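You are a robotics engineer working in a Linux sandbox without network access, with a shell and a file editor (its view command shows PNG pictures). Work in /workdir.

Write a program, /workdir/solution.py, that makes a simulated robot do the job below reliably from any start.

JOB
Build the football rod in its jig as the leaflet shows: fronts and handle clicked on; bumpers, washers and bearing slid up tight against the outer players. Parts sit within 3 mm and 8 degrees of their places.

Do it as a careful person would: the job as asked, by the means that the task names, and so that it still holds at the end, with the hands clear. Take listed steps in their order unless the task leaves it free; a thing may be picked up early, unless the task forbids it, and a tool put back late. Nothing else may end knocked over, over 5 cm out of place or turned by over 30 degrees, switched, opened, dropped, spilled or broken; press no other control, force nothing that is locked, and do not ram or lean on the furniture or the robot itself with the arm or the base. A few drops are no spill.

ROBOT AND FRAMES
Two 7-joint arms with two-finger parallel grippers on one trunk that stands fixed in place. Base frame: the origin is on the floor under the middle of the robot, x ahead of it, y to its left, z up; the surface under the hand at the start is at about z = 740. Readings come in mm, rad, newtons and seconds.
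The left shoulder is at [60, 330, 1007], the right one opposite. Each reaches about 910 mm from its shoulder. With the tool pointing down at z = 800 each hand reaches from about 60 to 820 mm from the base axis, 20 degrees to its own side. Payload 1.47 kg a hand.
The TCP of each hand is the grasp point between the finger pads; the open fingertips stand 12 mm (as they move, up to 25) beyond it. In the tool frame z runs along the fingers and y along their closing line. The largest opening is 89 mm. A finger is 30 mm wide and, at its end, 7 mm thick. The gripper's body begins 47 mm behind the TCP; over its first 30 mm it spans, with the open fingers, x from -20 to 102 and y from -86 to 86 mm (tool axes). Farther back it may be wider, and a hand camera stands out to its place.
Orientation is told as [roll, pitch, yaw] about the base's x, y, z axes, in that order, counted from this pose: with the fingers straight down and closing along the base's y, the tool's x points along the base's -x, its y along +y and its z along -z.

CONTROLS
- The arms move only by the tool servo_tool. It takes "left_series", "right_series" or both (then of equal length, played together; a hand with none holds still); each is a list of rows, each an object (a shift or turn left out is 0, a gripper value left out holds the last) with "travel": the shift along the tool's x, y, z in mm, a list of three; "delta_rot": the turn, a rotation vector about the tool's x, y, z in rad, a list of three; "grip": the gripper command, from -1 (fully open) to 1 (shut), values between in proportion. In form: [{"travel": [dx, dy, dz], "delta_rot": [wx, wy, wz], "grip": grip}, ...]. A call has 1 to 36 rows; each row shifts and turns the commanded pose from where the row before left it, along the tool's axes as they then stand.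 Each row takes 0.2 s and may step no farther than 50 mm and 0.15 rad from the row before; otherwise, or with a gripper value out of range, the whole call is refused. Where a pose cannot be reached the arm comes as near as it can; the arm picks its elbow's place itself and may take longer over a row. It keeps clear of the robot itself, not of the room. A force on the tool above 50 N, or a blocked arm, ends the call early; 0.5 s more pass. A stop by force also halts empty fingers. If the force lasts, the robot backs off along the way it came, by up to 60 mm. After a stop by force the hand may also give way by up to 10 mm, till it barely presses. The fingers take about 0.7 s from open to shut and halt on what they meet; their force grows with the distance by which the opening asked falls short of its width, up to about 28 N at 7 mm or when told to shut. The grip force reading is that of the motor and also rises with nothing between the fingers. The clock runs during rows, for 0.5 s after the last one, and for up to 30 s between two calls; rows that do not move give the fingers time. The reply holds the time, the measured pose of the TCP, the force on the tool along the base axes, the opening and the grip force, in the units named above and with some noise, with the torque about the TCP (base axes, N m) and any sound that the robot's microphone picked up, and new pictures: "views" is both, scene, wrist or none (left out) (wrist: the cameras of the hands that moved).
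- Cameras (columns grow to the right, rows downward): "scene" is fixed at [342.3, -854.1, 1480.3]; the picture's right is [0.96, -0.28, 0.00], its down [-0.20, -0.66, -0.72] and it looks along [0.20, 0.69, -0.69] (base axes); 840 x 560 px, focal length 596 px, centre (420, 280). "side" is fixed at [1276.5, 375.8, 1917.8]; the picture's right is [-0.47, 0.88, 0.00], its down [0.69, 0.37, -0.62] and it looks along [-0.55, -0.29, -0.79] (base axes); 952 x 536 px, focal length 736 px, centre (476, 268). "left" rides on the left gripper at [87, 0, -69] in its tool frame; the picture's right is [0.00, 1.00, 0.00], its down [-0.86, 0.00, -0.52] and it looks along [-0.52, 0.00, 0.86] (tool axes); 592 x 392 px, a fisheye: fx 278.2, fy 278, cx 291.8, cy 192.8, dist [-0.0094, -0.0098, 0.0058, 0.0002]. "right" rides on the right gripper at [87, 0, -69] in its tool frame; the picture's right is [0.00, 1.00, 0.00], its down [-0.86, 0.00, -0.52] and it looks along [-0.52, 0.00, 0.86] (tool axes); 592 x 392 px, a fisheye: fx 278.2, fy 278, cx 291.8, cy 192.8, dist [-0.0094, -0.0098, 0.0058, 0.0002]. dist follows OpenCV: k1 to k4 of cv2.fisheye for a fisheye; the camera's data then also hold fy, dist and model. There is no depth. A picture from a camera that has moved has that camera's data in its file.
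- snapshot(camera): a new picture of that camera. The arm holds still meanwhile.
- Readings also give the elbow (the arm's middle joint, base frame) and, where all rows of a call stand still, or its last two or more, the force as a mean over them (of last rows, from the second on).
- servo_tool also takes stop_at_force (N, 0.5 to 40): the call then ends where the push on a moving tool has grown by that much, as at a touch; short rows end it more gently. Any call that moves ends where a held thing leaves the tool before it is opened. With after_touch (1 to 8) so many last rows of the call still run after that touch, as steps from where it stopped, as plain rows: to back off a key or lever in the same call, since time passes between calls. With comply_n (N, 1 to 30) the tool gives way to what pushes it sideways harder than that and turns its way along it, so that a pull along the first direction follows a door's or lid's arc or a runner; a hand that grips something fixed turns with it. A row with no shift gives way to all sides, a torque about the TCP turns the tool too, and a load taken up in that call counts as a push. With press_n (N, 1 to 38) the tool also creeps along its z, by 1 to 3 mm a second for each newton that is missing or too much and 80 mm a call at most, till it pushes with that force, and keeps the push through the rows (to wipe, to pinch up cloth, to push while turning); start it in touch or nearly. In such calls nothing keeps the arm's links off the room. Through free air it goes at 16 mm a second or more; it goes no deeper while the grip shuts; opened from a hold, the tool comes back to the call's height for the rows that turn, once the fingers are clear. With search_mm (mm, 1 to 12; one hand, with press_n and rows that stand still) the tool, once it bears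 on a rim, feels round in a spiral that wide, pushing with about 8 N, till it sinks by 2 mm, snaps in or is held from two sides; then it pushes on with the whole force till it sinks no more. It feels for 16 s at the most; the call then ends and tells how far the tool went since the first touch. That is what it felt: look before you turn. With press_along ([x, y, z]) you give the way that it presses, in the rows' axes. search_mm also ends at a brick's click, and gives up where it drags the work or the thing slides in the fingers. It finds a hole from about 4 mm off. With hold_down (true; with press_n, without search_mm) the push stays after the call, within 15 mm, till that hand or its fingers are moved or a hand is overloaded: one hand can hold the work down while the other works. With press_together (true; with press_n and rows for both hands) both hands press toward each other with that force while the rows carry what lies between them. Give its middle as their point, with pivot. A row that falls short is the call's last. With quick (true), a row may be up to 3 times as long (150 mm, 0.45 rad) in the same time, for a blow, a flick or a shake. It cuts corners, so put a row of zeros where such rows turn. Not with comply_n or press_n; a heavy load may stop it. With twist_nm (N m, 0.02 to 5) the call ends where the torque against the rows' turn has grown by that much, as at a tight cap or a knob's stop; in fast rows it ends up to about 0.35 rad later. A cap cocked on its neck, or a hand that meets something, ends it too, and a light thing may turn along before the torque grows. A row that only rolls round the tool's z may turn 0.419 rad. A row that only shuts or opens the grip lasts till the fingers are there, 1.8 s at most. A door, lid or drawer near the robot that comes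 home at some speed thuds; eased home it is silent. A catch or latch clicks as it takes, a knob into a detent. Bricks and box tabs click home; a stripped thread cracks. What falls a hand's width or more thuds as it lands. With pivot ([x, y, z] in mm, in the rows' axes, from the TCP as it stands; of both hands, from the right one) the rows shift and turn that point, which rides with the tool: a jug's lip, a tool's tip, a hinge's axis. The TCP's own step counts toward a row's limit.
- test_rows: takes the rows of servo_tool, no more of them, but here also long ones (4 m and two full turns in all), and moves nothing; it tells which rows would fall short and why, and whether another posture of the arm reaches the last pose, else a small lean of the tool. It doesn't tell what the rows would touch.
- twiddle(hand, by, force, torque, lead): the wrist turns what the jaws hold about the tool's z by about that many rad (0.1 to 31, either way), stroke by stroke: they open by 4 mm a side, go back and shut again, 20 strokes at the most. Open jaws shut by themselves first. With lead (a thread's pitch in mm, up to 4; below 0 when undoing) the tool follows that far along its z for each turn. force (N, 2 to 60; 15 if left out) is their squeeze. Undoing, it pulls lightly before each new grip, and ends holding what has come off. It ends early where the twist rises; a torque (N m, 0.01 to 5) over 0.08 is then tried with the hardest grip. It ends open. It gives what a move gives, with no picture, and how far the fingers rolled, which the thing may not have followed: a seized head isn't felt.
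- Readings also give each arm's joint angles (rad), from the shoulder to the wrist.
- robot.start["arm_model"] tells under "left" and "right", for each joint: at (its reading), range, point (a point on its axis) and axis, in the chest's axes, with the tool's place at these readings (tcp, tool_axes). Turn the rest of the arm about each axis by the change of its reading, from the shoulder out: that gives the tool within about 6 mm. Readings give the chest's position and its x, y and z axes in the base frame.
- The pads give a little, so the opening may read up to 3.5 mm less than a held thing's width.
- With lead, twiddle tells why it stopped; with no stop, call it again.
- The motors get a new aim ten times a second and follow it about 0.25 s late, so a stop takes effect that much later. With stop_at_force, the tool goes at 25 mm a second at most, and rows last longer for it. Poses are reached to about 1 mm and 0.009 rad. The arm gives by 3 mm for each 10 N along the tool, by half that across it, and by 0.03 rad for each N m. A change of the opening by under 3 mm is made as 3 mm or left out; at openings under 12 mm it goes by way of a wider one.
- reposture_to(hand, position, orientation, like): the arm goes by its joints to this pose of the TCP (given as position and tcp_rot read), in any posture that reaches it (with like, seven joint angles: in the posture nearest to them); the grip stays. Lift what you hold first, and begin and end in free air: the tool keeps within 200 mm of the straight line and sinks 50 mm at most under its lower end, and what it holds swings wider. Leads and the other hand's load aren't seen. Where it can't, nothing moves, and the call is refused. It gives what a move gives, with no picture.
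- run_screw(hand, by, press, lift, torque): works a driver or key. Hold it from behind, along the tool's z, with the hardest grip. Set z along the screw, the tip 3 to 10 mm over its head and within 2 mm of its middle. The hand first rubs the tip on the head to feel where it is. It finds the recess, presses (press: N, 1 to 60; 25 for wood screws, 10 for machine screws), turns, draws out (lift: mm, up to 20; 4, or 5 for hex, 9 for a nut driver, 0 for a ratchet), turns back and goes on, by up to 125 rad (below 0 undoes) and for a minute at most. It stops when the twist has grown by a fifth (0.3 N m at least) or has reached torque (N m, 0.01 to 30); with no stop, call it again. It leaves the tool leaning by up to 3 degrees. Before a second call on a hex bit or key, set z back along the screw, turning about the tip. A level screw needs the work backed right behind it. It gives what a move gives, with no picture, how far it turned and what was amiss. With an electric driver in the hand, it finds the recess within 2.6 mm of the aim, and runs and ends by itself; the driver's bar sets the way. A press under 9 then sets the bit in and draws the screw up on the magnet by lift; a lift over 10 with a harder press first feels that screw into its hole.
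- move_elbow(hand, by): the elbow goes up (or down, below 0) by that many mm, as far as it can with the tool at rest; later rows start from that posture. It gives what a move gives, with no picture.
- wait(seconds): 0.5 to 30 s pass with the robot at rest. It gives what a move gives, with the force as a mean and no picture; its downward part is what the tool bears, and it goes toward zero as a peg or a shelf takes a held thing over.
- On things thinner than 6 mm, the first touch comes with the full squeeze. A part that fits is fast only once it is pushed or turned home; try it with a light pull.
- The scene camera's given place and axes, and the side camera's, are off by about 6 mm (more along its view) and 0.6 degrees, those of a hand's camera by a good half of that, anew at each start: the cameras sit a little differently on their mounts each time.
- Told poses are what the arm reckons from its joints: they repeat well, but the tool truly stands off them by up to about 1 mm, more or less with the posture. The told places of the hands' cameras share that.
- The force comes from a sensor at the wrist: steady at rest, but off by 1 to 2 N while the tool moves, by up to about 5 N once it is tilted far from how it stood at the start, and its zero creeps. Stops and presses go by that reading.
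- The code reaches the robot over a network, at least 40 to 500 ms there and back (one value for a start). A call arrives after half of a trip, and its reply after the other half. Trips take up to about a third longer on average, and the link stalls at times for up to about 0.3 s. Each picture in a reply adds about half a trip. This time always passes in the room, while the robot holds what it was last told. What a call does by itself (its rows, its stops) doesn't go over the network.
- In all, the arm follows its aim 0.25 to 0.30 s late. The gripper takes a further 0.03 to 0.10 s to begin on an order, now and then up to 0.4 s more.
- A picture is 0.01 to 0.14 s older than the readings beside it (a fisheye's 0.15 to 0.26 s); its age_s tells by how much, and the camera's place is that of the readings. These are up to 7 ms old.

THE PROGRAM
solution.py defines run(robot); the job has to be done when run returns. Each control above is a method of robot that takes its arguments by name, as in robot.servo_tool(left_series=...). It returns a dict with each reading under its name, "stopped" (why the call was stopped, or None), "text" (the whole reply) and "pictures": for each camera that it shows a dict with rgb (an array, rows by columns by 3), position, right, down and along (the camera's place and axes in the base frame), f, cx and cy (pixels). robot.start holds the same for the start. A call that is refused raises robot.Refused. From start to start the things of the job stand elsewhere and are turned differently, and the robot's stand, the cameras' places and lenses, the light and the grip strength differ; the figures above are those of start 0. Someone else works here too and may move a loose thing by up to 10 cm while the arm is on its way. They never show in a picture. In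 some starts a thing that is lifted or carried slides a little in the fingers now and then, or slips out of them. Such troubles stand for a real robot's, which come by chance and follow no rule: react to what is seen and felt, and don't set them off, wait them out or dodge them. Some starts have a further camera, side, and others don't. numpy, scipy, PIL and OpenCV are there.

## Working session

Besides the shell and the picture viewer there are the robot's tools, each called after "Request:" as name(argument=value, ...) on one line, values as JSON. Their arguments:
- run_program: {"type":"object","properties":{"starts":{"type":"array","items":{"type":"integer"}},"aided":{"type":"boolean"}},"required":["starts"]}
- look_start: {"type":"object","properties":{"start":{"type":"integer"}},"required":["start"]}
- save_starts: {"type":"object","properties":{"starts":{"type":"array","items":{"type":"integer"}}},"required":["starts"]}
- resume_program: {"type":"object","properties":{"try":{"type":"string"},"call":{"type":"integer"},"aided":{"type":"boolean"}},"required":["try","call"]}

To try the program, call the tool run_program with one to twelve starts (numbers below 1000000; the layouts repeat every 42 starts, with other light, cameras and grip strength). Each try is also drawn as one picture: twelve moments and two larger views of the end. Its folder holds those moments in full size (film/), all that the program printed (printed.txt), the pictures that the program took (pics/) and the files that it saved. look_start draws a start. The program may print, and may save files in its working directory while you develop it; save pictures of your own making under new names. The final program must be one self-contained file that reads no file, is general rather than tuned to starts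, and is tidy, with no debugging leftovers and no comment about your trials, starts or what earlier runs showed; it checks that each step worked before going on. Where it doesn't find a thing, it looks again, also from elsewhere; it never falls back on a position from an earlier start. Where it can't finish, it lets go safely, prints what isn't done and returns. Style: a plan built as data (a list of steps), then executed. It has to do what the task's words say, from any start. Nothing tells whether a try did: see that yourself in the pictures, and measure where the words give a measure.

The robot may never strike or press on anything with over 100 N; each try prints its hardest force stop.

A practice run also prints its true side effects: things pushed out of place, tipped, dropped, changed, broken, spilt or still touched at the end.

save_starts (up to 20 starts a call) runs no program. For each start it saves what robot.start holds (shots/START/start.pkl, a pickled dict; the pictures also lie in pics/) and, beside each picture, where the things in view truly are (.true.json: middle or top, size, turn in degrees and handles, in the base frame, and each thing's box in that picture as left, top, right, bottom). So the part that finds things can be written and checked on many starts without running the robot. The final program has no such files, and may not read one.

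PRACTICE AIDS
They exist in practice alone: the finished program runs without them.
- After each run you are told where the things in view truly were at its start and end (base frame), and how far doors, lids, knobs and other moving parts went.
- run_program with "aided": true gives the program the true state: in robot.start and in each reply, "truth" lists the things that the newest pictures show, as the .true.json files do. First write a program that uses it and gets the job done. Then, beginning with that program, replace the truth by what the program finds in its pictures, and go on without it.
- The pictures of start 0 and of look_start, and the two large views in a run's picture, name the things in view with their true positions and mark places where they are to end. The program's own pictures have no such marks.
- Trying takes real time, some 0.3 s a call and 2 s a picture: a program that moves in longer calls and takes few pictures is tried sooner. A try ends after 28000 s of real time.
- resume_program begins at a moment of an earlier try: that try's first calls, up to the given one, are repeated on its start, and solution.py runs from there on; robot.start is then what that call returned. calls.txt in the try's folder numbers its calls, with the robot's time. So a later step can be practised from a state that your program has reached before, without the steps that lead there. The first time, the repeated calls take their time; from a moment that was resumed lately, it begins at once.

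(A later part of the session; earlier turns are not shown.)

```bash
cd /workdir && cat src/40_bench.py
```

```text
# ---------------------------------------------------------------- what is known of the table

FLAT = (4, 4, 0.3, 0.003, 0.003, 0.06)
FREE = (8, 8, 8, 0.25, 0.25, 0.25)


class Thing:
    """A thing with its pose, which is None while unknown. It is loose until it is built in."""

    def __init__(self, kind):
        self.kind, self.pose, self.loose = kind, None, True


class Bench:
    """The things on the table and the two hands over it."""

    def __init__(self, robot):
        self.rig = Rig(robot)
        self.jig, self.rack, self.rest, self.leaflet, self.rod = (Thing(kind) for kind in (JIG, RACK, REST, LEAFLET, ROD))
        self.players = [Thing(kind) for kind in (BACK, FRONT) for _ in NESTS]
        self.fittings = [Thing(kind) for kind, _ in RACK_SEATS]
        self.parts = [*self.players, *self.fittings, self.rod]
        self.outer_nests, self.tried = {}, []

    def hand(self, side):
        return self.rig.left if side > 0 else self.rig.right

    def loose(self, kind):
        return [thing for thing in self.parts if thing.kind is kind and thing.loose]

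    def boxes(self, *without, among=None):
        things = among or (*self.parts, self.jig, self.rack, self.rest, self.leaflet)
        return np.array([B for thing in things if thing.pose is not None and thing not in without
                         for B in thing.pose @ thing.kind.boxes]).reshape(-1, 4, 4)

    def room(self, *without):
        """The boxes that a hand must keep clear of."""
        return np.concatenate([[TABLE_BOX], self.boxes(*without)])

    def fit(self, thing, views, starts, sigma, radii=(8, 5, 3, 2), frame=None):
        return best_fit(views, thing.kind.solids, starts, sigma, radii, self.boxes(thing), frame)

    def drift(self, view):
        """How the jig in this picture stands off its known pose: the error of the arm in this posture."""
        fit = self.fit(self.jig, [view], self.jig.pose, (1.5, 1.5, 0.5, 0, 0, 0.002), (5, 3, 2))
        return fit.pose @ inverse(self.jig.pose) if fit.agreement > 0.55 and fit.count > 50 else np.eye(4)

    def refit(self, thing, view):
        """Corrects the pose of a thing at rest from a close picture. False if it is not there."""
        fit = self.fit(thing, [view], thing.pose, FLAT, (14, 8, 5, 3, 2), pose(thing.pose[:3, 3]))
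        if fit.agreement > 0.45:
            thing.pose = fit.pose
        return fit.agreement > 0.45

    def taken(self, thing, T):
        """Whether another part is already known to lie at T."""
        return any(other is not thing and other.pose is not None and other.kind is thing.kind and distance(other.pose, T) < 12
                   for other in self.parts)


# ---------------------------------------------------------------- moving about

HIGH = TABLE + 240


def at_height(T, height):
    return shifted(T, max(height - T[2, 3], 0) * Z)


def high_route(bench, hand, goal, width):
    """Up, across and down, at the lowest height at which the empty hand is clear of all things."""
    start, body, room = hand.aim, hand.boxes(width), bench.room()
    for height in np.arange(min(TABLE + 125, goal[2, 3] + distance(start, goal)), TABLE + 400, 6):
        up, over = (hand.drawn_in(at_height(T, height)) for T in (start, goal))
        if all(clearance(T @ body, room, 15) >= 15 for T in [up, *hand.line(up, hand.yaw, over, 12)[0]]):
            return [T for T, beside in ((up, start), (over, goal)) if distance(T, beside) > 0.5] + [goal]
    raise Trouble("there is no free way for the hand")


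CELL = 5.0
GRID = np.moveaxis(np.mgrid[150:1000:CELL, -720:680:CELL], 0, -1)


def paint(image, points, value):
    cv2.fillConvexPoly(image, cv2.convexHull(np.round(points[:, 1::-1]).astype(np.int32)), value)


def height_map(boxes):
    """The top of what stands in or close by each cell of the grid; a half may lie anywhere."""
    tops = np.full(GRID.shape[:2], TABLE + HALF, np.float32)
    for points in sorted((box_corners([B]) for B in boxes), key=lambda points: points[:, 2].max()):
        paint(tops, (points[:, :2] - GRID[0, 0]) / CELL, max(points[:, 2].max(), TABLE + HALF))
    return cv2.dilate(tops, np.ones((5, 5)))


def carrying_map(hand, tops, poses, yaws):
    """For each cell, how high the TCP must be to take these orientations, and the cost: how far the load could fall."""
    heights = []
    for B in hand.boxes(hand.width):
        outlines, shape = [box_corners([B]) @ T[:3, :3].T for T in poses], np.zeros((141, 141), np.uint8)
        for points in outlines:
            paint(shape, points / CELL + 70, 1)
        heights.append(cv2.dilate(tops, shape) - np.min(outlines, axis=(0, 1))[2] + 5)
    heights = np.max(heights, axis=0)
    costs = 1 + (cv2.blur(heights, (7, 7)) - heights.min()) / 6 + 3 * ((GRID[..., 0] < 290) | (np.abs(GRID[..., 1]) > 540))
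    for T, yaw in zip(poses, yaws):
        stretch, turn = hand.posture(np.dstack([GRID, heights]), T[:3, 2], yaw)
        costs += 30 * (np.maximum(stretch - SPAN - 4, 0) + (np.abs(turn - 3) > 3))
    return heights.ravel(), costs.ravel()


def cheapest_ways(costs, T):
    """The cost of getting from the cell under T to every cell, and the cell that each is entered from."""
    cells = np.arange(costs.size).reshape(GRID.shape[:2])
    links = [(cells[:-1], cells[1:], 1), (cells[:, :-1], cells[:, 1:], 1),
             (cells[:-1, :-1], cells[1:, 1:], 1.41), (cells[:-1, 1:], cells[1:, :-1], 1.41)]
    graph = sum(csr_matrix((length * (costs[a] + costs[b]).ravel() / 2, (a.ravel(), b.ravel())), (costs.size,) * 2) for a, b, length in links)
    return dijkstra(graph, False, np.linalg.norm(GRID - T[:2, 3], axis=-1).argmin(), True)


def low_route(bench, hand, start, goal):
    """The way for a loaded hand: low over the table, round things rather than over them, turning where there is room."""
    tops = height_map(bench.boxes(hand.load))
    turning, end_yaw = hand.line(start, hand.yaw, goal, np.inf)
    turning = [start, *turning]
    yaws = np.linspace(hand.yaw, end_yaw, len(turning))
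    first, swing, last = (carrying_map(hand, tops, turning[part], yaws[part]) for part in (np.s_[:1], np.s_[:], np.s_[-1:]))
    (coming, back), (going, on) = cheapest_ways(first[1], start), cheapest_ways(last[1], goal)
    spot = np.argmin(1.001 * coming + going + len(turning) * swing[1])

    def stand(T, cell, height):
        return shifted(T, (*GRID.reshape(-1, 2)[cell], height) - T[:3, 3])

    def leg(T, heights, links):
        cells = [spot]
        while links[cells[-1]] >= 0:
            cells.append(links[cells[-1]])
        poses = [stand(T, cells[i], heights[cells[max(i - 3, 0):i + 4]].max()) for i in range(0, len(cells) - 2, 3)]
        return poses + [at_height(T, heights[cells[-5:]].max())]

    swung = [stand(T, spot, swing[0][spot]) for T in turning] if len(turning) > 2 else []
    path = [start]
    for T in [*leg(start, first[0], back)[::-1], *swung, *leg(goal, last[0], on)]:
        if distance(T, path[-1]) > 3 or angle_between(T, path[-1]) > 0.02:
            path.append(T)
    return path[1:] + [goal]


def park(bench, hand):
    goal = tool_pose((330, hand.side * 480, HIGH), hand.side * np.pi / 2)
    if distance(hand.tool, goal) > 20:
        go(bench, hand, goal)


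def go(bench, hand, goal, width=None):
    """Takes an empty hand to a pose. A long way is made high up by the joints, as is any with a twisted arm."""
    if distance(hand.tool, goal) > 200 or hand.twist > 0.8:
        if hand.tool[2, 3] < HIGH - 30:
            hand.move(hand.drawn_in(at_height(hand.aim, HIGH)))
        if hand.tool[2, 3] > HIGH - 90:
            hand.swing(hand.drawn_in(tool_pose((*backed(goal, WRIST)[:2, 3], HIGH), yaw_and_lean(goal)[0])))
    stopped = hand.move(*high_route(bench, hand, goal, width or hand.width), width=width)
    if distance(hand.tool, goal) > 8 or angle_between(hand.tool, goal) > 0.1:
        raise Trouble(f"the {hand.name} hand did not arrive ({stopped})")


def travel(bench, hand, goal, width=None):
    """Takes the hand to a pose, with the other one out of its way."""
    park(bench, bench.hand(-hand.side))
    go(bench, hand, goal, width)


def viewpoint(bench, hand, point, away, yaws, leans=(0, 0.3, 0.6)):
    """A free tool pose from which the camera sees the point from that far away, or None."""
    outward = np.cross(unit((point - hand.shoulder) * (1, 1, 0)), Z)
    for lean, yaw in product(leans, yaws):
        T = tool_pose(point, yaw, lean * outward) @ pose(away * np.array([0.34, 0, -0.94]) - CAMERA)
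        if hand.reaches(T) and clearance(T @ gripper_boxes(OPEN), bench.room(), 15) >= 15:
            return T
    return None


def look_at(bench, point, away, yaws=(np.pi, 0, np.pi / 2, -np.pi / 2), leans=(0, 0.3, 0.6), hands=None):
    """A picture of the point from the nearest hand that can take it."""
    for hand in hands or sorted(bench.rig.hands, key=lambda hand: np.linalg.norm(hand.tool[:3, 3] - point)):
        T = viewpoint(bench, hand, point, away, yaws, leans)
        if T is not None:
            travel(bench, hand, T, max(hand.width, 60))
            return hand.look()
    raise Trouble("no hand can look there")


# ---------------------------------------------------------------- finding things

def turns(count, T):
    return [pose(turn=(0, 0, 2 * np.pi * i / count)) @ T for i in range(count)]


def askew(most, step, height):
    return [flat_pose(0, 0, height, yaw) for yaw in np.arange(-most, most + step / 2, step)]


def stances(kind):
    """The ways a part can rest on the table over the origin, in groups that differ only by a turn."""
    if kind in (BACK, FRONT):
        ways = [(48, (0, 0, 0)), (48, np.pi * X)]
    elif kind is HANDLE:
        ways = [(48, (0, 0, 0))]
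    else:
        ways = [(24, (0, 0, 0)), (1, -np.pi / 2 * X), (12, -0.85 * X)]
    return [turns(count, grounded(kind, pose(turn=turn))) for count, turn in ways]


def grounded(kind, T, level=TABLE):
    """The pose raised or lowered so that the part touches that level."""
    return shifted(T, (level - min(apply(T, solid.points)[:, 2].min() for solid in kind.solids if solid.colour)) * Z)


def levelled(kind, T):
    """The pose with the part's axis, or its face, turned level or upright, whichever is nearer."""
    axis = T[:3, 2] if kind in (BACK, FRONT) else T[:3, 1]
    goal = np.sign(axis[2]) * Z if abs(axis[2]) > 0.7 else unit(axis * (1, 1, 0))
    middle = box_corners(T @ kind.boxes).mean(0)
    return pose(middle, unit(np.cross(axis, goal)) * np.arccos(min(axis @ goal, 1))) @ pose(-middle) @ T


def find_jig(bench):
    """Finds the jig in the hands' pictures, from higher up if need be."""
    views = [hand.view(bench.rig.reading["pictures"][hand.name]) for hand in bench.rig.hands]
    for y in (None, 0, 200, -200):
        if y is not None:
            views = [look_at(bench, np.array([520, y, TABLE]), 400, (0, np.pi / 2, -np.pi / 2))]
        for view in views:
            found = Scan(view, (570, 30), (140, 250), TABLE + RIM, 215).run(JIG.solids, askew(0.2, 0.025, TABLE))
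            if found and found[0][0] > 0.65:
                bench.jig.pose = bench.fit(bench.jig, [view], found[0][1], (5, 5, 0, 0, 0, 0.03)).pose
                return
    raise Trouble("the jig is not to be seen")


def calibrate(bench, side):
    """Learns from pictures of an outer nest how a hand's camera sits on its mount, and just where that nest is."""
    hand, jig = bench.hand(side), bench.jig
    nest = apply(jig.pose, (0, side * NESTS[0], RIM))
    views = [look_at(bench, nest, 145, [side * yaw], [lean], [hand])
             for yaw, lean in ((0.3, 0), (np.pi / 2, 0), (np.pi, 0), (np.pi, 0.5))]
    starts = [jig.pose @ pose((x, y, 0)) for x, y in product((-7, 0, 7), repeat=2)]
    start = bench.fit(jig, views[2:3], starts, (6, 6, 3, 0, 0, 0.02), (14, 8, 5, 3)).pose
    start = shifted(start, (TABLE - start[2, 3]) * Z)
    fit = Fit(views, JIG.solids, lambda x, view: inverse(view.told @ pose(x[4:7], x[7:])) @ start @ flat_pose(*x[:4]),
              (5, 5, 1, 0.02, 4, 4, 4, 0.01, 0.01, 0.01), (24, 14, 8, 5, 3, 2))
    if fit.agreement < 0.65:
        raise Trouble("the pictures of the jig do not agree")
    hand.mount, seen = pose(fit.x[4:7], fit.x[7:]), start @ flat_pose(*fit.x[:4])
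    bench.outer_nests[side] = apply(seen, side * NESTS[0] * Y)
    left, right = (bench.outer_nests.get(end, apply(seen, end * NESTS[0] * Y)) for end in (1, -1))
    jig.pose = flat_pose(*(left + right) / 2, np.arctan2(right[0] - left[0], left[1] - right[1]))


def find_rack_and_rod(bench):
    """Finds the rack with the fittings and the rod on its rest; the leaflet stands behind that."""
    jig = bench.jig.pose
    for side, away, y in ((-1, 300, -40), (1, 260, 0), (-1, 230, -90)):
        view = look_at(bench, apply(jig, (120, y, 24)), away, [0], hands=[bench.hand(side)])
        racks = Scan(view, apply(jig, (125, -45, 0)), (70, 140), TABLE + 24, 215).run(FULL_RACK, askew(0.21, 0.015, TABLE))
        rods = Scan(view, apply(jig, (205, -40, 0)), (70, 140), TABLE + 28, ROD_END).run(
            ROD_WITH_REST, askew(0.12, 0.008, TABLE + ROD_ON_REST))
        if racks[0][0] > 0.42 and rods[0][0] > 0.42:
            break
    else:
        raise Trouble("the rack and the rod are not to be seen")
    bench.rack.pose = fit_pose([view], FULL_RACK, racks[0][1], (4, 4, 0, 0, 0, 0.02), (5, 3, 2), bench.boxes()).pose
    for thing, (_, seat) in zip(bench.fittings, RACK_SEATS):
        thing.pose = bench.rack.pose @ seat
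    bench.rod.pose = fit_pose([view], ROD_WITH_REST, rods[0][1], (3, 0, 0, 0, 0, 0.01), (4, 3, 2)).pose
    bench.leaflet.pose = shifted(bench.rod.pose, -ROD_ON_REST * Z)
    find_sleeve(bench)
    bench.rest.pose = bench.leaflet.pose = shifted(bench.rod.pose, -ROD_ON_REST * Z)


def find_sleeve(bench):
    """Fixes the rod's place along its length by its black end."""
    rod = bench.rod
    sleeve = rod.pose @ pose((0, SLEEVE / 2 - ROD_END, 0))
    view = look_at(bench, sleeve[:3, 3], 220, (0, -np.pi / 2), hands=[bench.rig.right])
    found = Scan(view, sleeve[:3, 3], (30, 140), sleeve[2, 3], SLEEVE).run(SLEEVE_END, [shifted(sleeve, sleeve[:3, 3] * (-1, -1, 0))])
    for _, T in found[:4]:
        fit = best_fit([view], SLEEVE_END, [T @ pose(x * X) for x in (-5, 0, 5)], (3, 3, 0, 0, 0, 0.005), (5, 3, 2))
        along = apply(inverse(sleeve), fit.pose[:3, 3])
        if fit.agreement > 0.55 and abs(along[0]) < 8:
            rod.pose = rod.pose @ pose((0, along[1], 0))
            return
    raise Trouble("the rod's black end is not to be seen")


def spot_players(bench, view, middle, reach):
    """Notes where the halves that are not known yet lie in a picture, each right side up."""
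    for _ in range(2):
        scan = Scan(view, middle, reach, TABLE + 10, 60, bench.boxes(among=bench.players))
        for score, T in scan.run(BACK.solids, turns(48, pose(TABLE * Z)), "orange"):
            T = fit_pose([view], BACK.solids, T, FLAT, (5, 3, 2)).pose
            unknown = [thing for thing in bench.loose(FRONT if striped(view, T) else BACK) if thing.pose is None]
            if score > 0.4 and unknown and clearance(T @ BACK.boxes, bench.boxes(), 1) > -4:
                fit = bench.fit(unknown[0], [view], T, FLAT, (4, 3, 2))
                if fit.agreement > 0.5:
                    unknown[0].pose = fit.pose


def find_players(bench, kind, side):
    """Looks over one side of the table for the halves that lie there."""
    for x, y, yaw in ((520, 330, 0), (450, 280, np.pi), (640, 460, 0), (400, 480, np.pi)):
        if all(thing.pose is not None for thing in bench.loose(kind)):
            return
        view = look_at(bench, np.array([x, side * y, TABLE]), 340, [yaw, side * np.pi / 2], hands=[bench.hand(side)])
        spot_players(bench, view, (580, side * 340), (320, 280))


def identify(bench, thing, views, guess):
    """The pose of the thing if close pictures show it resting anywhere near the guess, else None."""
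    kind, room = thing.kind, bench.room(thing)
    starts = [guess @ pose(turn=tilt * X) for tilt in (0, -0.7, 0.7)]
    near_tall = clearance(guess @ kind.boxes, bench.boxes(among=[bench.jig, bench.rod]), 70) < 70
    for rise, view in product((0, PLATE, 30, BED + 8)[:4 if near_tall else 2], views):
        scan = Scan(view, guess[:3, 3], (35, 35), TABLE + rise + 12, 60, () if rise else bench.boxes(thing, among=bench.parts))
        starts += [T for group in stances(kind) for _, T in scan.run(kind.solids, [shifted(T, rise * Z) for T in group])]
    if kind is HANDLE:
        starts += [T @ pose(turn=np.pi * Z) for T in starts]
    fits = [bench.fit(thing, views, T, FREE, (12, 8, 5, 3, 2, 2)) for T in starts]
    fits = [fit for fit in fits if fit.count > 40 and abs(clearance(fit.pose @ kind.boxes, room, 7)) < 7 and not bench.taken(thing, fit.pose)]
    best = max(fits, key=lambda fit: fit.all_round - 20 / fit.count, default=None)
    if best is None or best.all_round - 20 / best.count < 0.5:
        return None
    flat = levelled(kind, best.pose)
    for level in (TABLE, TABLE + PLATE):
        T = grounded(kind, flat, level)
        if distance(T, flat) < 4 and angle_between(T, best.pose) < 0.2:
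            fit = bench.fit(thing, views, T, FLAT, (4, 3, 2), pose(T[:3, 3]))
            if fit.all_round > best.all_round - 0.08:
                return fit.pose
    return best.pose


def examine(bench, thing, guess):
    """Looks closely from two sides at what may be the thing. True if it is."""
    with suppress(Trouble):
        views = [look_at(bench, guess[:3, 3], 170, yaws) for yaws in ((np.pi, 0, 0.8, -0.8), (np.pi / 2, -np.pi / 2, 2.4, -2.4))]
        thing.pose = identify(bench, thing, views, guess)
    return thing.pose is not None


def candidates(bench, thing, view, middle):
    """Poses at which a picture may show the thing, the likeliest first."""
    masks = np.concatenate([bench.boxes(among=bench.parts), bench.boxes(among=[bench.jig])[1:]])
    scan, colour = Scan(view, middle, (170, 170), TABLE + 12, 60, masks), "orange" if thing in bench.players else None
    fits = [bench.fit(thing, [view], T, (3, 3, 8, 0.1, 0.1, 0.1), (4, 3, 2, 2))
            for group in stances(thing.kind) for score, T in scan.run(thing.kind.solids, group, colour)[:6] if score > 0.3]
    return [fit.pose for fit in sorted(fits, key=lambda fit: -fit.all_round) if fit.all_round > 0.4]


def search(bench, thing, last):
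    """Looks for a part, first round the pose where it was last and then over the whole table."""
    thing.pose, near, tried = None, last[:2, 3], []
    places = sorted(product((330, 520, 720), (-480, -240, 0, 240, 480)), key=lambda place: np.linalg.norm(place - near))
    for place, yaws in [(near, (np.pi, 0.8, -0.8)), *((place, (0, np.pi / 2, -np.pi / 2, np.pi)) for place in (near, *places))]:
        with suppress(Trouble):
            guesses = candidates(bench, thing, look_at(bench, np.array([*place, TABLE]), 260, yaws), place)
            for T in guesses[:2] + [last]:
                if all(distance(T, other) > 20 for other in tried):
                    tried.append(T)
                    if examine(bench, thing, T):
                        return
    raise Trouble(f"a {thing.kind.name} is nowhere to be seen")


def look_round(bench, point):
    """Sees whether the loose parts near a point still lie where they were, and looks for those that do not."""
    for thing in [*bench.players, *bench.fittings]:
        if thing.loose and thing.pose is not None and np.linalg.norm(thing.pose[:3, 3] - point) < 170:
            if not bench.refit(thing, look_at(bench, thing.pose[:3, 3], 180)):
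                search(bench, thing, thing.pose)
```

```bash
cd /workdir && cat src/50_grasps.py
```

```text
# ---------------------------------------------------------------- taking hold

HOVER = 45.0
UPSIDE_DOWN = pose(HALF * Z, np.pi * X)
Grasp = namedtuple("Grasp", "cost tool width firm", defaults=[True])
Plan = namedtuple("Plan", "cost hand thing stance grasp opening")


def pad_pose(tip, yaw, lean, width):
    """The tool pose that puts the middle of the fingertips at tip when they are that far apart."""
    return backed(tool_pose(tip, yaw, lean), tip_length(width))


def top_grasps(kind):
    """Holds across a half from its top, each where enough of the pads bears on its widest piece."""
    flanks = [(34.0, corners(np.r_[-7:6, 22:31], [0], np.arange(3, 12.0))), (26.0, corners(range(-27, -10), [0], range(4, 11))),
              (23.6, corners(range(45, 52), [0], range(2, 6) if kind is FRONT else range(9, 13))),
              (22.0, corners(range(-58, -48), [0], range(3, 12)))]
    for at, yaw, lean, high in product(range(-64, 56, 2), (np.pi, 0), (0, -0.25, 0.25, -0.5, 0.5, -1.1, 1.1), (2, 5)):
        tip = (at, 0, high + 15 * abs(np.sin(lean)))
        for width, flank in flanks:
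            x, _, z = apply(inverse(tool_pose(tip, yaw, lean * Y)), flank).T
            if np.any((np.abs(x) < 18) & (z < 2)):
                touch = flank[(np.abs(x) < 14.5) & (z < 0)]
                if len(touch) >= 25:
                    cost = 0.02 * abs(touch[:, 0].mean() - 2) + 15 / len(touch) + 2 * abs(lean) + 0.4 * (yaw == 0) + 0.2 * (high - 2)
                    yield Grasp(cost, pad_pose(tip, yaw, lean * Y, width), width)
                break


@lru_cache(None)
def player_grasps(kind):
    """Upside down, a half has the shape of the other kind."""
    return [*top_grasps(kind), *(grasp._replace(tool=UPSIDE_DOWN @ grasp.tool) for grasp in top_grasps(FRONT if kind is BACK else BACK))]


@lru_cache(None)
def ring_grasps(kind):
    """Holds across a round part with the camera toward its leading end (+y), the wrist leaning back from that end."""
    width, grasps = 2.0 * kind.radius, []
    best_deep = {BUMPER: 7, WASHER: 5, BEARING: 8, HANDLE: 9}[kind]
    best_ahead = {BUMPER: 6, WASHER: 3, BEARING: 0, HANDLE: 0}[kind]
    aheads = (0, -12, 12, -26, 26) if kind is HANDLE else {best_ahead, 0, -6, -9, -12, 10}
    holds = list(product((0, -0.2, 0.2, 0.35, 0.5, 0.7, 0.9, 1.1, 1.3), (best_deep, 4, 2.5), aheads))
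    if kind is WASHER:
        holds.append((1.3, 0.3, 11))
    for lean, deep, ahead in holds:
        tool = tool_pose((0, 0, 0), -np.pi / 2, lean * X) @ pose((-ahead, 0, deep - tip_length(width)))
        cost = abs(lean) + 0.15 * (best_deep - deep) + 0.04 * abs(ahead - best_ahead)
        grasps.append(Grasp(cost, tool, width, firm=kind is not BUMPER or ahead >= 0))
    return grasps


def same_poses(thing):
    """The poses that a part can be said to have once it is gripped, each with the cost of a hold from its top."""
    if thing.kind in (BACK, FRONT):
        flat = levelled(thing.kind, thing.pose)
        return [(0, thing.pose)] + [(0.5, flat)] * int(0.08 < angle_between(flat, thing.pose) < 0.5)
    options = []
    for end in (1,) if thing.kind is HANDLE else (1, -1):
        axis = end * thing.pose[:3, 1]
        level = abs(axis[2]) < 0.8
        T = thing.pose.copy()
        T[:3, 0] = unit(np.cross(axis, Z if level else X))
        T[:3, 1], T[:3, 2] = axis, np.cross(T[:3, 0], axis)
        rolls = (0, -0.15, 0.15, -0.3, 0.3, -0.5, 0.5) if level else np.arange(24) * np.pi / 12
        options += [(1.5 * abs(roll) * level, T @ pose(turn=roll * Y)) for roll in rolls]
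    return options


def open_gap(T, width, room):
    """How much room the fingers have at T, on their way there and while they shut, at the best of two openings."""
    shut = clearance(T @ gripper_boxes(round(width)), room, 6)
    if shut < 0.5:
        return shut, width
    return max((min(shut, *(clearance(backed(T, by) @ gripper_boxes(round(opening)), room, 6) for by in (0, 20, HOVER))), opening)
               for opening in (width + 6, width + 14))


def plan_grasp(bench, thing, goal, hands, firm=True):
    """The best hold that one of the hands can take on the thing where it lies and keep at the goal, or None.

    A firm hold can push the thing along the rod. Holds like those tried before count as worse."""
    grasps = player_grasps(thing.kind) if thing in bench.players else ring_grasps(thing.kind)
    room, poses, best = bench.room(thing), same_poses(thing), None
    options = [(cost + grasp.cost, hand, stance, grasp)
               for grasp in grasps if goal[2, :3] @ grasp.tool[:3, 2] < -0.2 and grasp.firm >= firm
               for cost, stance in poses if stance[2, :3] @ grasp.tool[:3, 2] < -0.4 for hand in hands]
    for cost, hand, stance, grasp in sorted(options, key=lambda option: option[0]):
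        if best and cost >= best.cost:
            break
        pick = stance @ grasp.tool
        if hand.reaches(pick) and hand.reaches(backed(pick, HOVER), SPAN + 6) and hand.reaches(goal @ grasp.tool):
            gap, opening = open_gap(pick, grasp.width, room)
            if gap >= 0.5:
                gap = min(gap, clearance(goal @ grasp.tool @ gripper_boxes(round(grasp.width + 6)), room, 6))
            cost += 0.5 * max(2 - gap, 0) + 0.2 * (opening < grasp.width + 10) + 0.0005 * hand.stretch(pick)
            cost += 0.8 * sum(other is hand and distance(T, pick) < 8 and angle_between(T, pick) < 0.15 for other, T in bench.tried)
            if gap >= 0.5 and (not best or cost < best.cost):
                best = Plan(cost, hand, thing, stance, grasp, opening)
    return best


def free_spots(bench, thing, attitudes):
    """Poses in the given attitudes on the bare table in front of the jig, where both hands reach."""
    others, (x, y) = bench.boxes(thing), bench.jig.pose[:2, 3]
    places = [(x - back, y / 2 + aside, TABLE) for aside, back in product((0, 60, -60, 130, -130, 220, -220), (180, 240))]
    free = [place for place in places if clearance(pose(place) @ round_boxes(10, -60, 60)[:1], others, 80) > 50]
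    return [grounded(thing.kind, flat_pose(*place, yaw) @ T) for place in free[:2] for T in attitudes
            for yaw in (np.pi / 2, -np.pi / 2, 0, np.pi)]


def take(bench, plan):
    """Grips a thing as planned, after a last look at it from just above."""
    hand, thing, grasp, before = plan.hand, plan.thing, plan.grasp, plan.thing.pose
    bench.tried.append((hand, plan.stance @ grasp.tool))
    travel(bench, hand, backed(plan.stance @ grasp.tool, HOVER), plan.opening)
    if not bench.refit(thing, hand.look()):
        search(bench, thing, before)
    if distance(before, thing.pose) > 5 or angle_between(before, thing.pose) > 0.12:
        raise Trouble(f"the {thing.kind.name} is not where it was")
    stance = thing.pose @ inverse(before) @ plan.stance
    pick, thin = stance @ grasp.tool, np.ptp(box_corners(stance @ thing.kind.boxes)[:, 2]) < 6
    if clearance(pick @ gripper_boxes(round(hand.width)), bench.room(thing), 1) < -0.5:
        bench.tried.pop()
        raise Trouble(f"the fingers have no room beside the {thing.kind.name}")
    hand.settle(backed(pick, HOVER - 5), 0.7)
    hand.move(backed(hand.aim, 5 - HOVER - 5 * thin), step=8, stop_at_force=3 if thin else 5)
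    if (pick[:3, 3] - hand.tool[:3, 3]) @ pick[:3, 2] > 2:
        hand.move(backed(hand.aim, HOVER))
        look_round(bench, pick[:3, 3])
        raise Trouble(f"the fingers met something beside the {thing.kind.name}")
    width = hand.grip(grasp.width - 3 if thing.kind is BUMPER else 0)
    if not grasp.width - 5 < width < grasp.width + 2.5:
        let_go(hand)
        search(bench, thing, stance)
        raise Trouble(f"the fingers shut on {width:.0f} mm, not on the {thing.kind.name}")
    hand.load, hand.held = thing, inverse(hand.tool) @ stance
    hand.held[1, 3] = 0


def let_go(hand, rise=HOVER):
    hand.load = None
    hand.grip(min(max(hand.width, 16) + 9, OPEN))
    hand.move(backed(hand.aim, rise), step=20)


def lose_check(bench, hand, stopped):
    """Raises if the load has left the fingers, after looking for where it went."""
    thing = hand.load
    if "left the tool" in (stopped or "") or hand.width < 10:
        hand.load = None
        search(bench, thing, thing.pose)
        raise Trouble(f"the {thing.kind.name} slipped out of the fingers")


def way_out(bench, hand):
    """Tool poses that bring the load from under whatever is over it, to where it can be lifted."""
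    room, body = bench.room(hand.load), hand.boxes(hand.width)
    start = shifted(hand.aim, 4 * Z)

    def clear(T, offsets, margin):
        return all(clearance(shifted(T, offset) @ body, room, margin + 1) > margin for offset in offsets)

    upward = np.outer((14, 24, 34, 50), Z)
    if clear(start, upward, -1):
        return []
    for length, angle in product(range(20, 200, 15), np.arange(16) * np.pi / 8):
        end = shifted(start, length * heading(angle))
        if hand.reaches(end) and clear(end, upward, 8) and clear(start, np.outer(range(10, length, 10), heading(angle)), 1):
            return [start, end]
    return []


def carry(bench, hand, goal):
    """Carries the load, low over the things, till it is at the goal pose."""
    for _ in range(3):
        path = way_out(bench, hand)
        path += low_route(bench, hand, path[-1] if path else hand.aim, goal @ inverse(hand.held))
        stopped = hand.move(*path, step=18)
        lose_check(bench, hand, stopped)
        if stopped in (None, "out of reach") and distance(hand.tool, path[-1]) < 8:
            return
        if stopped not in (None, "out of reach"):
            break
        hand.raise_elbow()
    raise Trouble(f"the {hand.load.kind.name} could not be carried on ({stopped})")


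def look_at_load(bench, hand):
    """Takes a picture and finds in it how the load sits in the fingers, where it may have slid or turned."""
    view, thing, tool = hand.look(), hand.load, hand.tool
    pads, others = backed(tool, -18), bench.boxes(thing)
    squeeze = hand.width / (2 * BUMPER.radius) if thing.kind is BUMPER else 1
    solids, in_pads = composite([(thing.kind, np.diag([squeeze, 1, 1, 1]))]), inverse(pads) @ tool @ hand.held

    def moved(xs, zs, turns, sigma):
        starts = [pads @ pose((x, 0, z), turn * Y) @ in_pads for x, z, turn in product(xs, zs, turns)]
        return best_fit([view], solids, starts, sigma, (12, 8, 5, 3, 2)[len(turns) == 1:], others, pads)

    best = moved([0], [0], [0], (1.5, 0.3, 0.25, 0.003, 0.008, 0.01))
    slid = moved((-4, 0, 4), (-4, 0, 4), [0], (2.5, 0.3, 2.5, 0.003, 0.008, 0.01))
    turned = moved((-7, 0, 7), (-6, 0, 6), (-0.3, 0, 0.3), (4, 0.3, 4, 0.01, 0.12, 0.02))
    if max(slid.agreement, turned.agreement) < 0.72:
        far = moved((-16, -8, 0, 8, 16), (-24, -18, -12, 0, 10), (-0.7, 0, 0.7), (4, 0.3, 4, 0.01, 0.2, 0.02))
        turned = max(turned, far, key=lambda fit: fit.agreement)
    for fit, margin in ((slid, 0.08), (turned, 0.05 if angle_between(turned.pose, best.pose) > 0.07 else 0.25)):
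        if fit.agreement > max(best.agreement + margin, 0.55):
            best = fit
    lose_check(bench, hand, "left the tool" if best.agreement < 0.4 and hand.grip_force < 1.5 else None)
    if best.agreement < 0.25:
        raise Trouble(f"it is not clear how the {thing.kind.name} is held")
    thing.pose, hand.held = best.pose, inverse(tool) @ best.pose
    return view


def lower(hand, goal, above, beyond, force):
    """Lowers the load from that far above the goal till it is that far beyond or meets that force."""
    hand.settle(shifted(goal @ inverse(hand.held), above * Z), 0.7)
    return hand.move(shifted(hand.aim, -(above + beyond) * Z), step=2.5, stop_at_force=force)


def wriggle(hand, radius, way):
    """Takes the load once round a small circle while pressing it lightly that way."""
    start = hand.aim = hand.tool
    circle = [shifted(start, apply(pose(turn=angle * way), radius * X)) for angle in np.arange(10) * np.pi / 4]
    return hand.move(start, start, *circle, start, press_n=4, press_along=(way @ start[:3, :3]).tolist())


def set_down(bench, hand, goal):
    carry(bench, hand, shifted(goal, 14 * Z))
    lose_check(bench, hand, lower(hand, goal, 8, 6, 3))
    let_go(hand)


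def put_aside(bench, hand):
    """Sets the load down on the free table, if there is a spot that suits its hold."""
    for spot in free_spots(bench, hand.load, resting_attitudes(hand.load)):
        T = spot @ inverse(hand.held)
        if hand.reaches(T) and clearance(T @ gripper_boxes(round(hand.width + 9)), bench.room(hand.load), 1) > -1:
            return set_down(bench, hand, spot)


def fetch(bench, things, goal, hands):
    """Takes the handiest of the things in a hold that suits the goal, and returns the hand.

    Where there is no such hold, a thing is first brought to a better place."""
    for _ in range(4):
        if all(thing.pose is None for thing in things):
            search(bench, things[0], goal)
        known = [thing for thing in things if thing.pose is not None]
        known = [thing for thing in known if clearance(thing.pose @ thing.kind.boxes, goal @ thing.kind.boxes) < 5] or known
        plans = [plan for plan in (plan_grasp(bench, thing, goal, hands) for thing in known) if plan]
        if plans:
            plan = min(plans, key=lambda plan: plan.cost)
            take(bench, plan)
            return plan.hand
        if not any(relay(bench, thing) for thing in known) and not any(rake(bench, thing) for thing in known):
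            break
    for thing in known:
        search(bench, thing, thing.pose)
    raise Trouble(f"no {things[0].kind.name} can be taken hold of")


def resting_attitudes(thing):
    """How a part may be set down: level the right way up, else on end so that it tips that way, else level as it is."""
    if thing.kind in (BACK, FRONT):
        return [np.eye(4)] if thing.pose[2, 2] > 0 else [pose(turn=slope * Y) for slope in (-1.05, -1.2, 1.05)] + [UPSIDE_DOWN]
    return [np.eye(4)] if abs(thing.pose[2, 1]) < 0.8 else [pose(turn=-np.pi / 2 * X)]


def relay(bench, thing):
    """Moves a thing to the free table in front of the jig. False if no hand can take it."""
    for spot in free_spots(bench, thing, resting_attitudes(thing)):
        plan = plan_grasp(bench, thing, spot, bench.rig.hands, firm=False)
        if plan and (distance(spot, thing.pose) > 20 or angle_between(spot, thing.pose) > 0.3):
            take(bench, plan)
            set_down(bench, plan.hand, spot)
            search(bench, thing, spot)
            return True
    return False


def rake(bench, thing):
    """Pushes a thing that is out of reach or hemmed in over the table with shut fingers. False if there is no way."""
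    room, body = bench.room(thing), thing.pose @ thing.kind.boxes
    middle = box_corners(body).mean(0) * (1, 1, 0) + (TABLE + 3) * Z
    hand = min(bench.rig.hands, key=lambda hand: np.linalg.norm(middle - hand.shoulder))
    home = np.arctan2(*(hand.shoulder - middle)[1::-1])
    for turn, lean in product(sorted(np.arange(-7, 9) * np.pi / 8, key=abs), (0, 0.3, 0.6)):
        way = heading(home + turn)
        if any(clearance(pose(d * way + Z) @ body, room, 1) < 0 for d in (10, 35, 60, 85)):
            continue
        for behind in range(20, 90, 4):
            start = pad_pose(middle - behind * way + 4 * lean * Z, home + turn + hand.side * np.pi / 2, lean * np.cross(Z, heading(home)), 0)
            if clearance(start @ gripper_boxes(0), body, 7) >= 7:
                break
        end = shifted(start, 85 * way)
        if all(hand.reaches(T) and clearance(T @ gripper_boxes(0), room, 3) > 1 for T in (backed(start, HOVER), start, end)):
            travel(bench, hand, backed(start, HOVER), 0.1)
            if not hand.move(start, step=8, stop_at_force=4):
                hand.move(end, step=8, stop_at_force=8)
            hand.move(shifted(hand.aim, HOVER * Z - 8 * way))
            search(bench, thing, shifted(thing.pose, 70 * way))
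            return True
    return False
```

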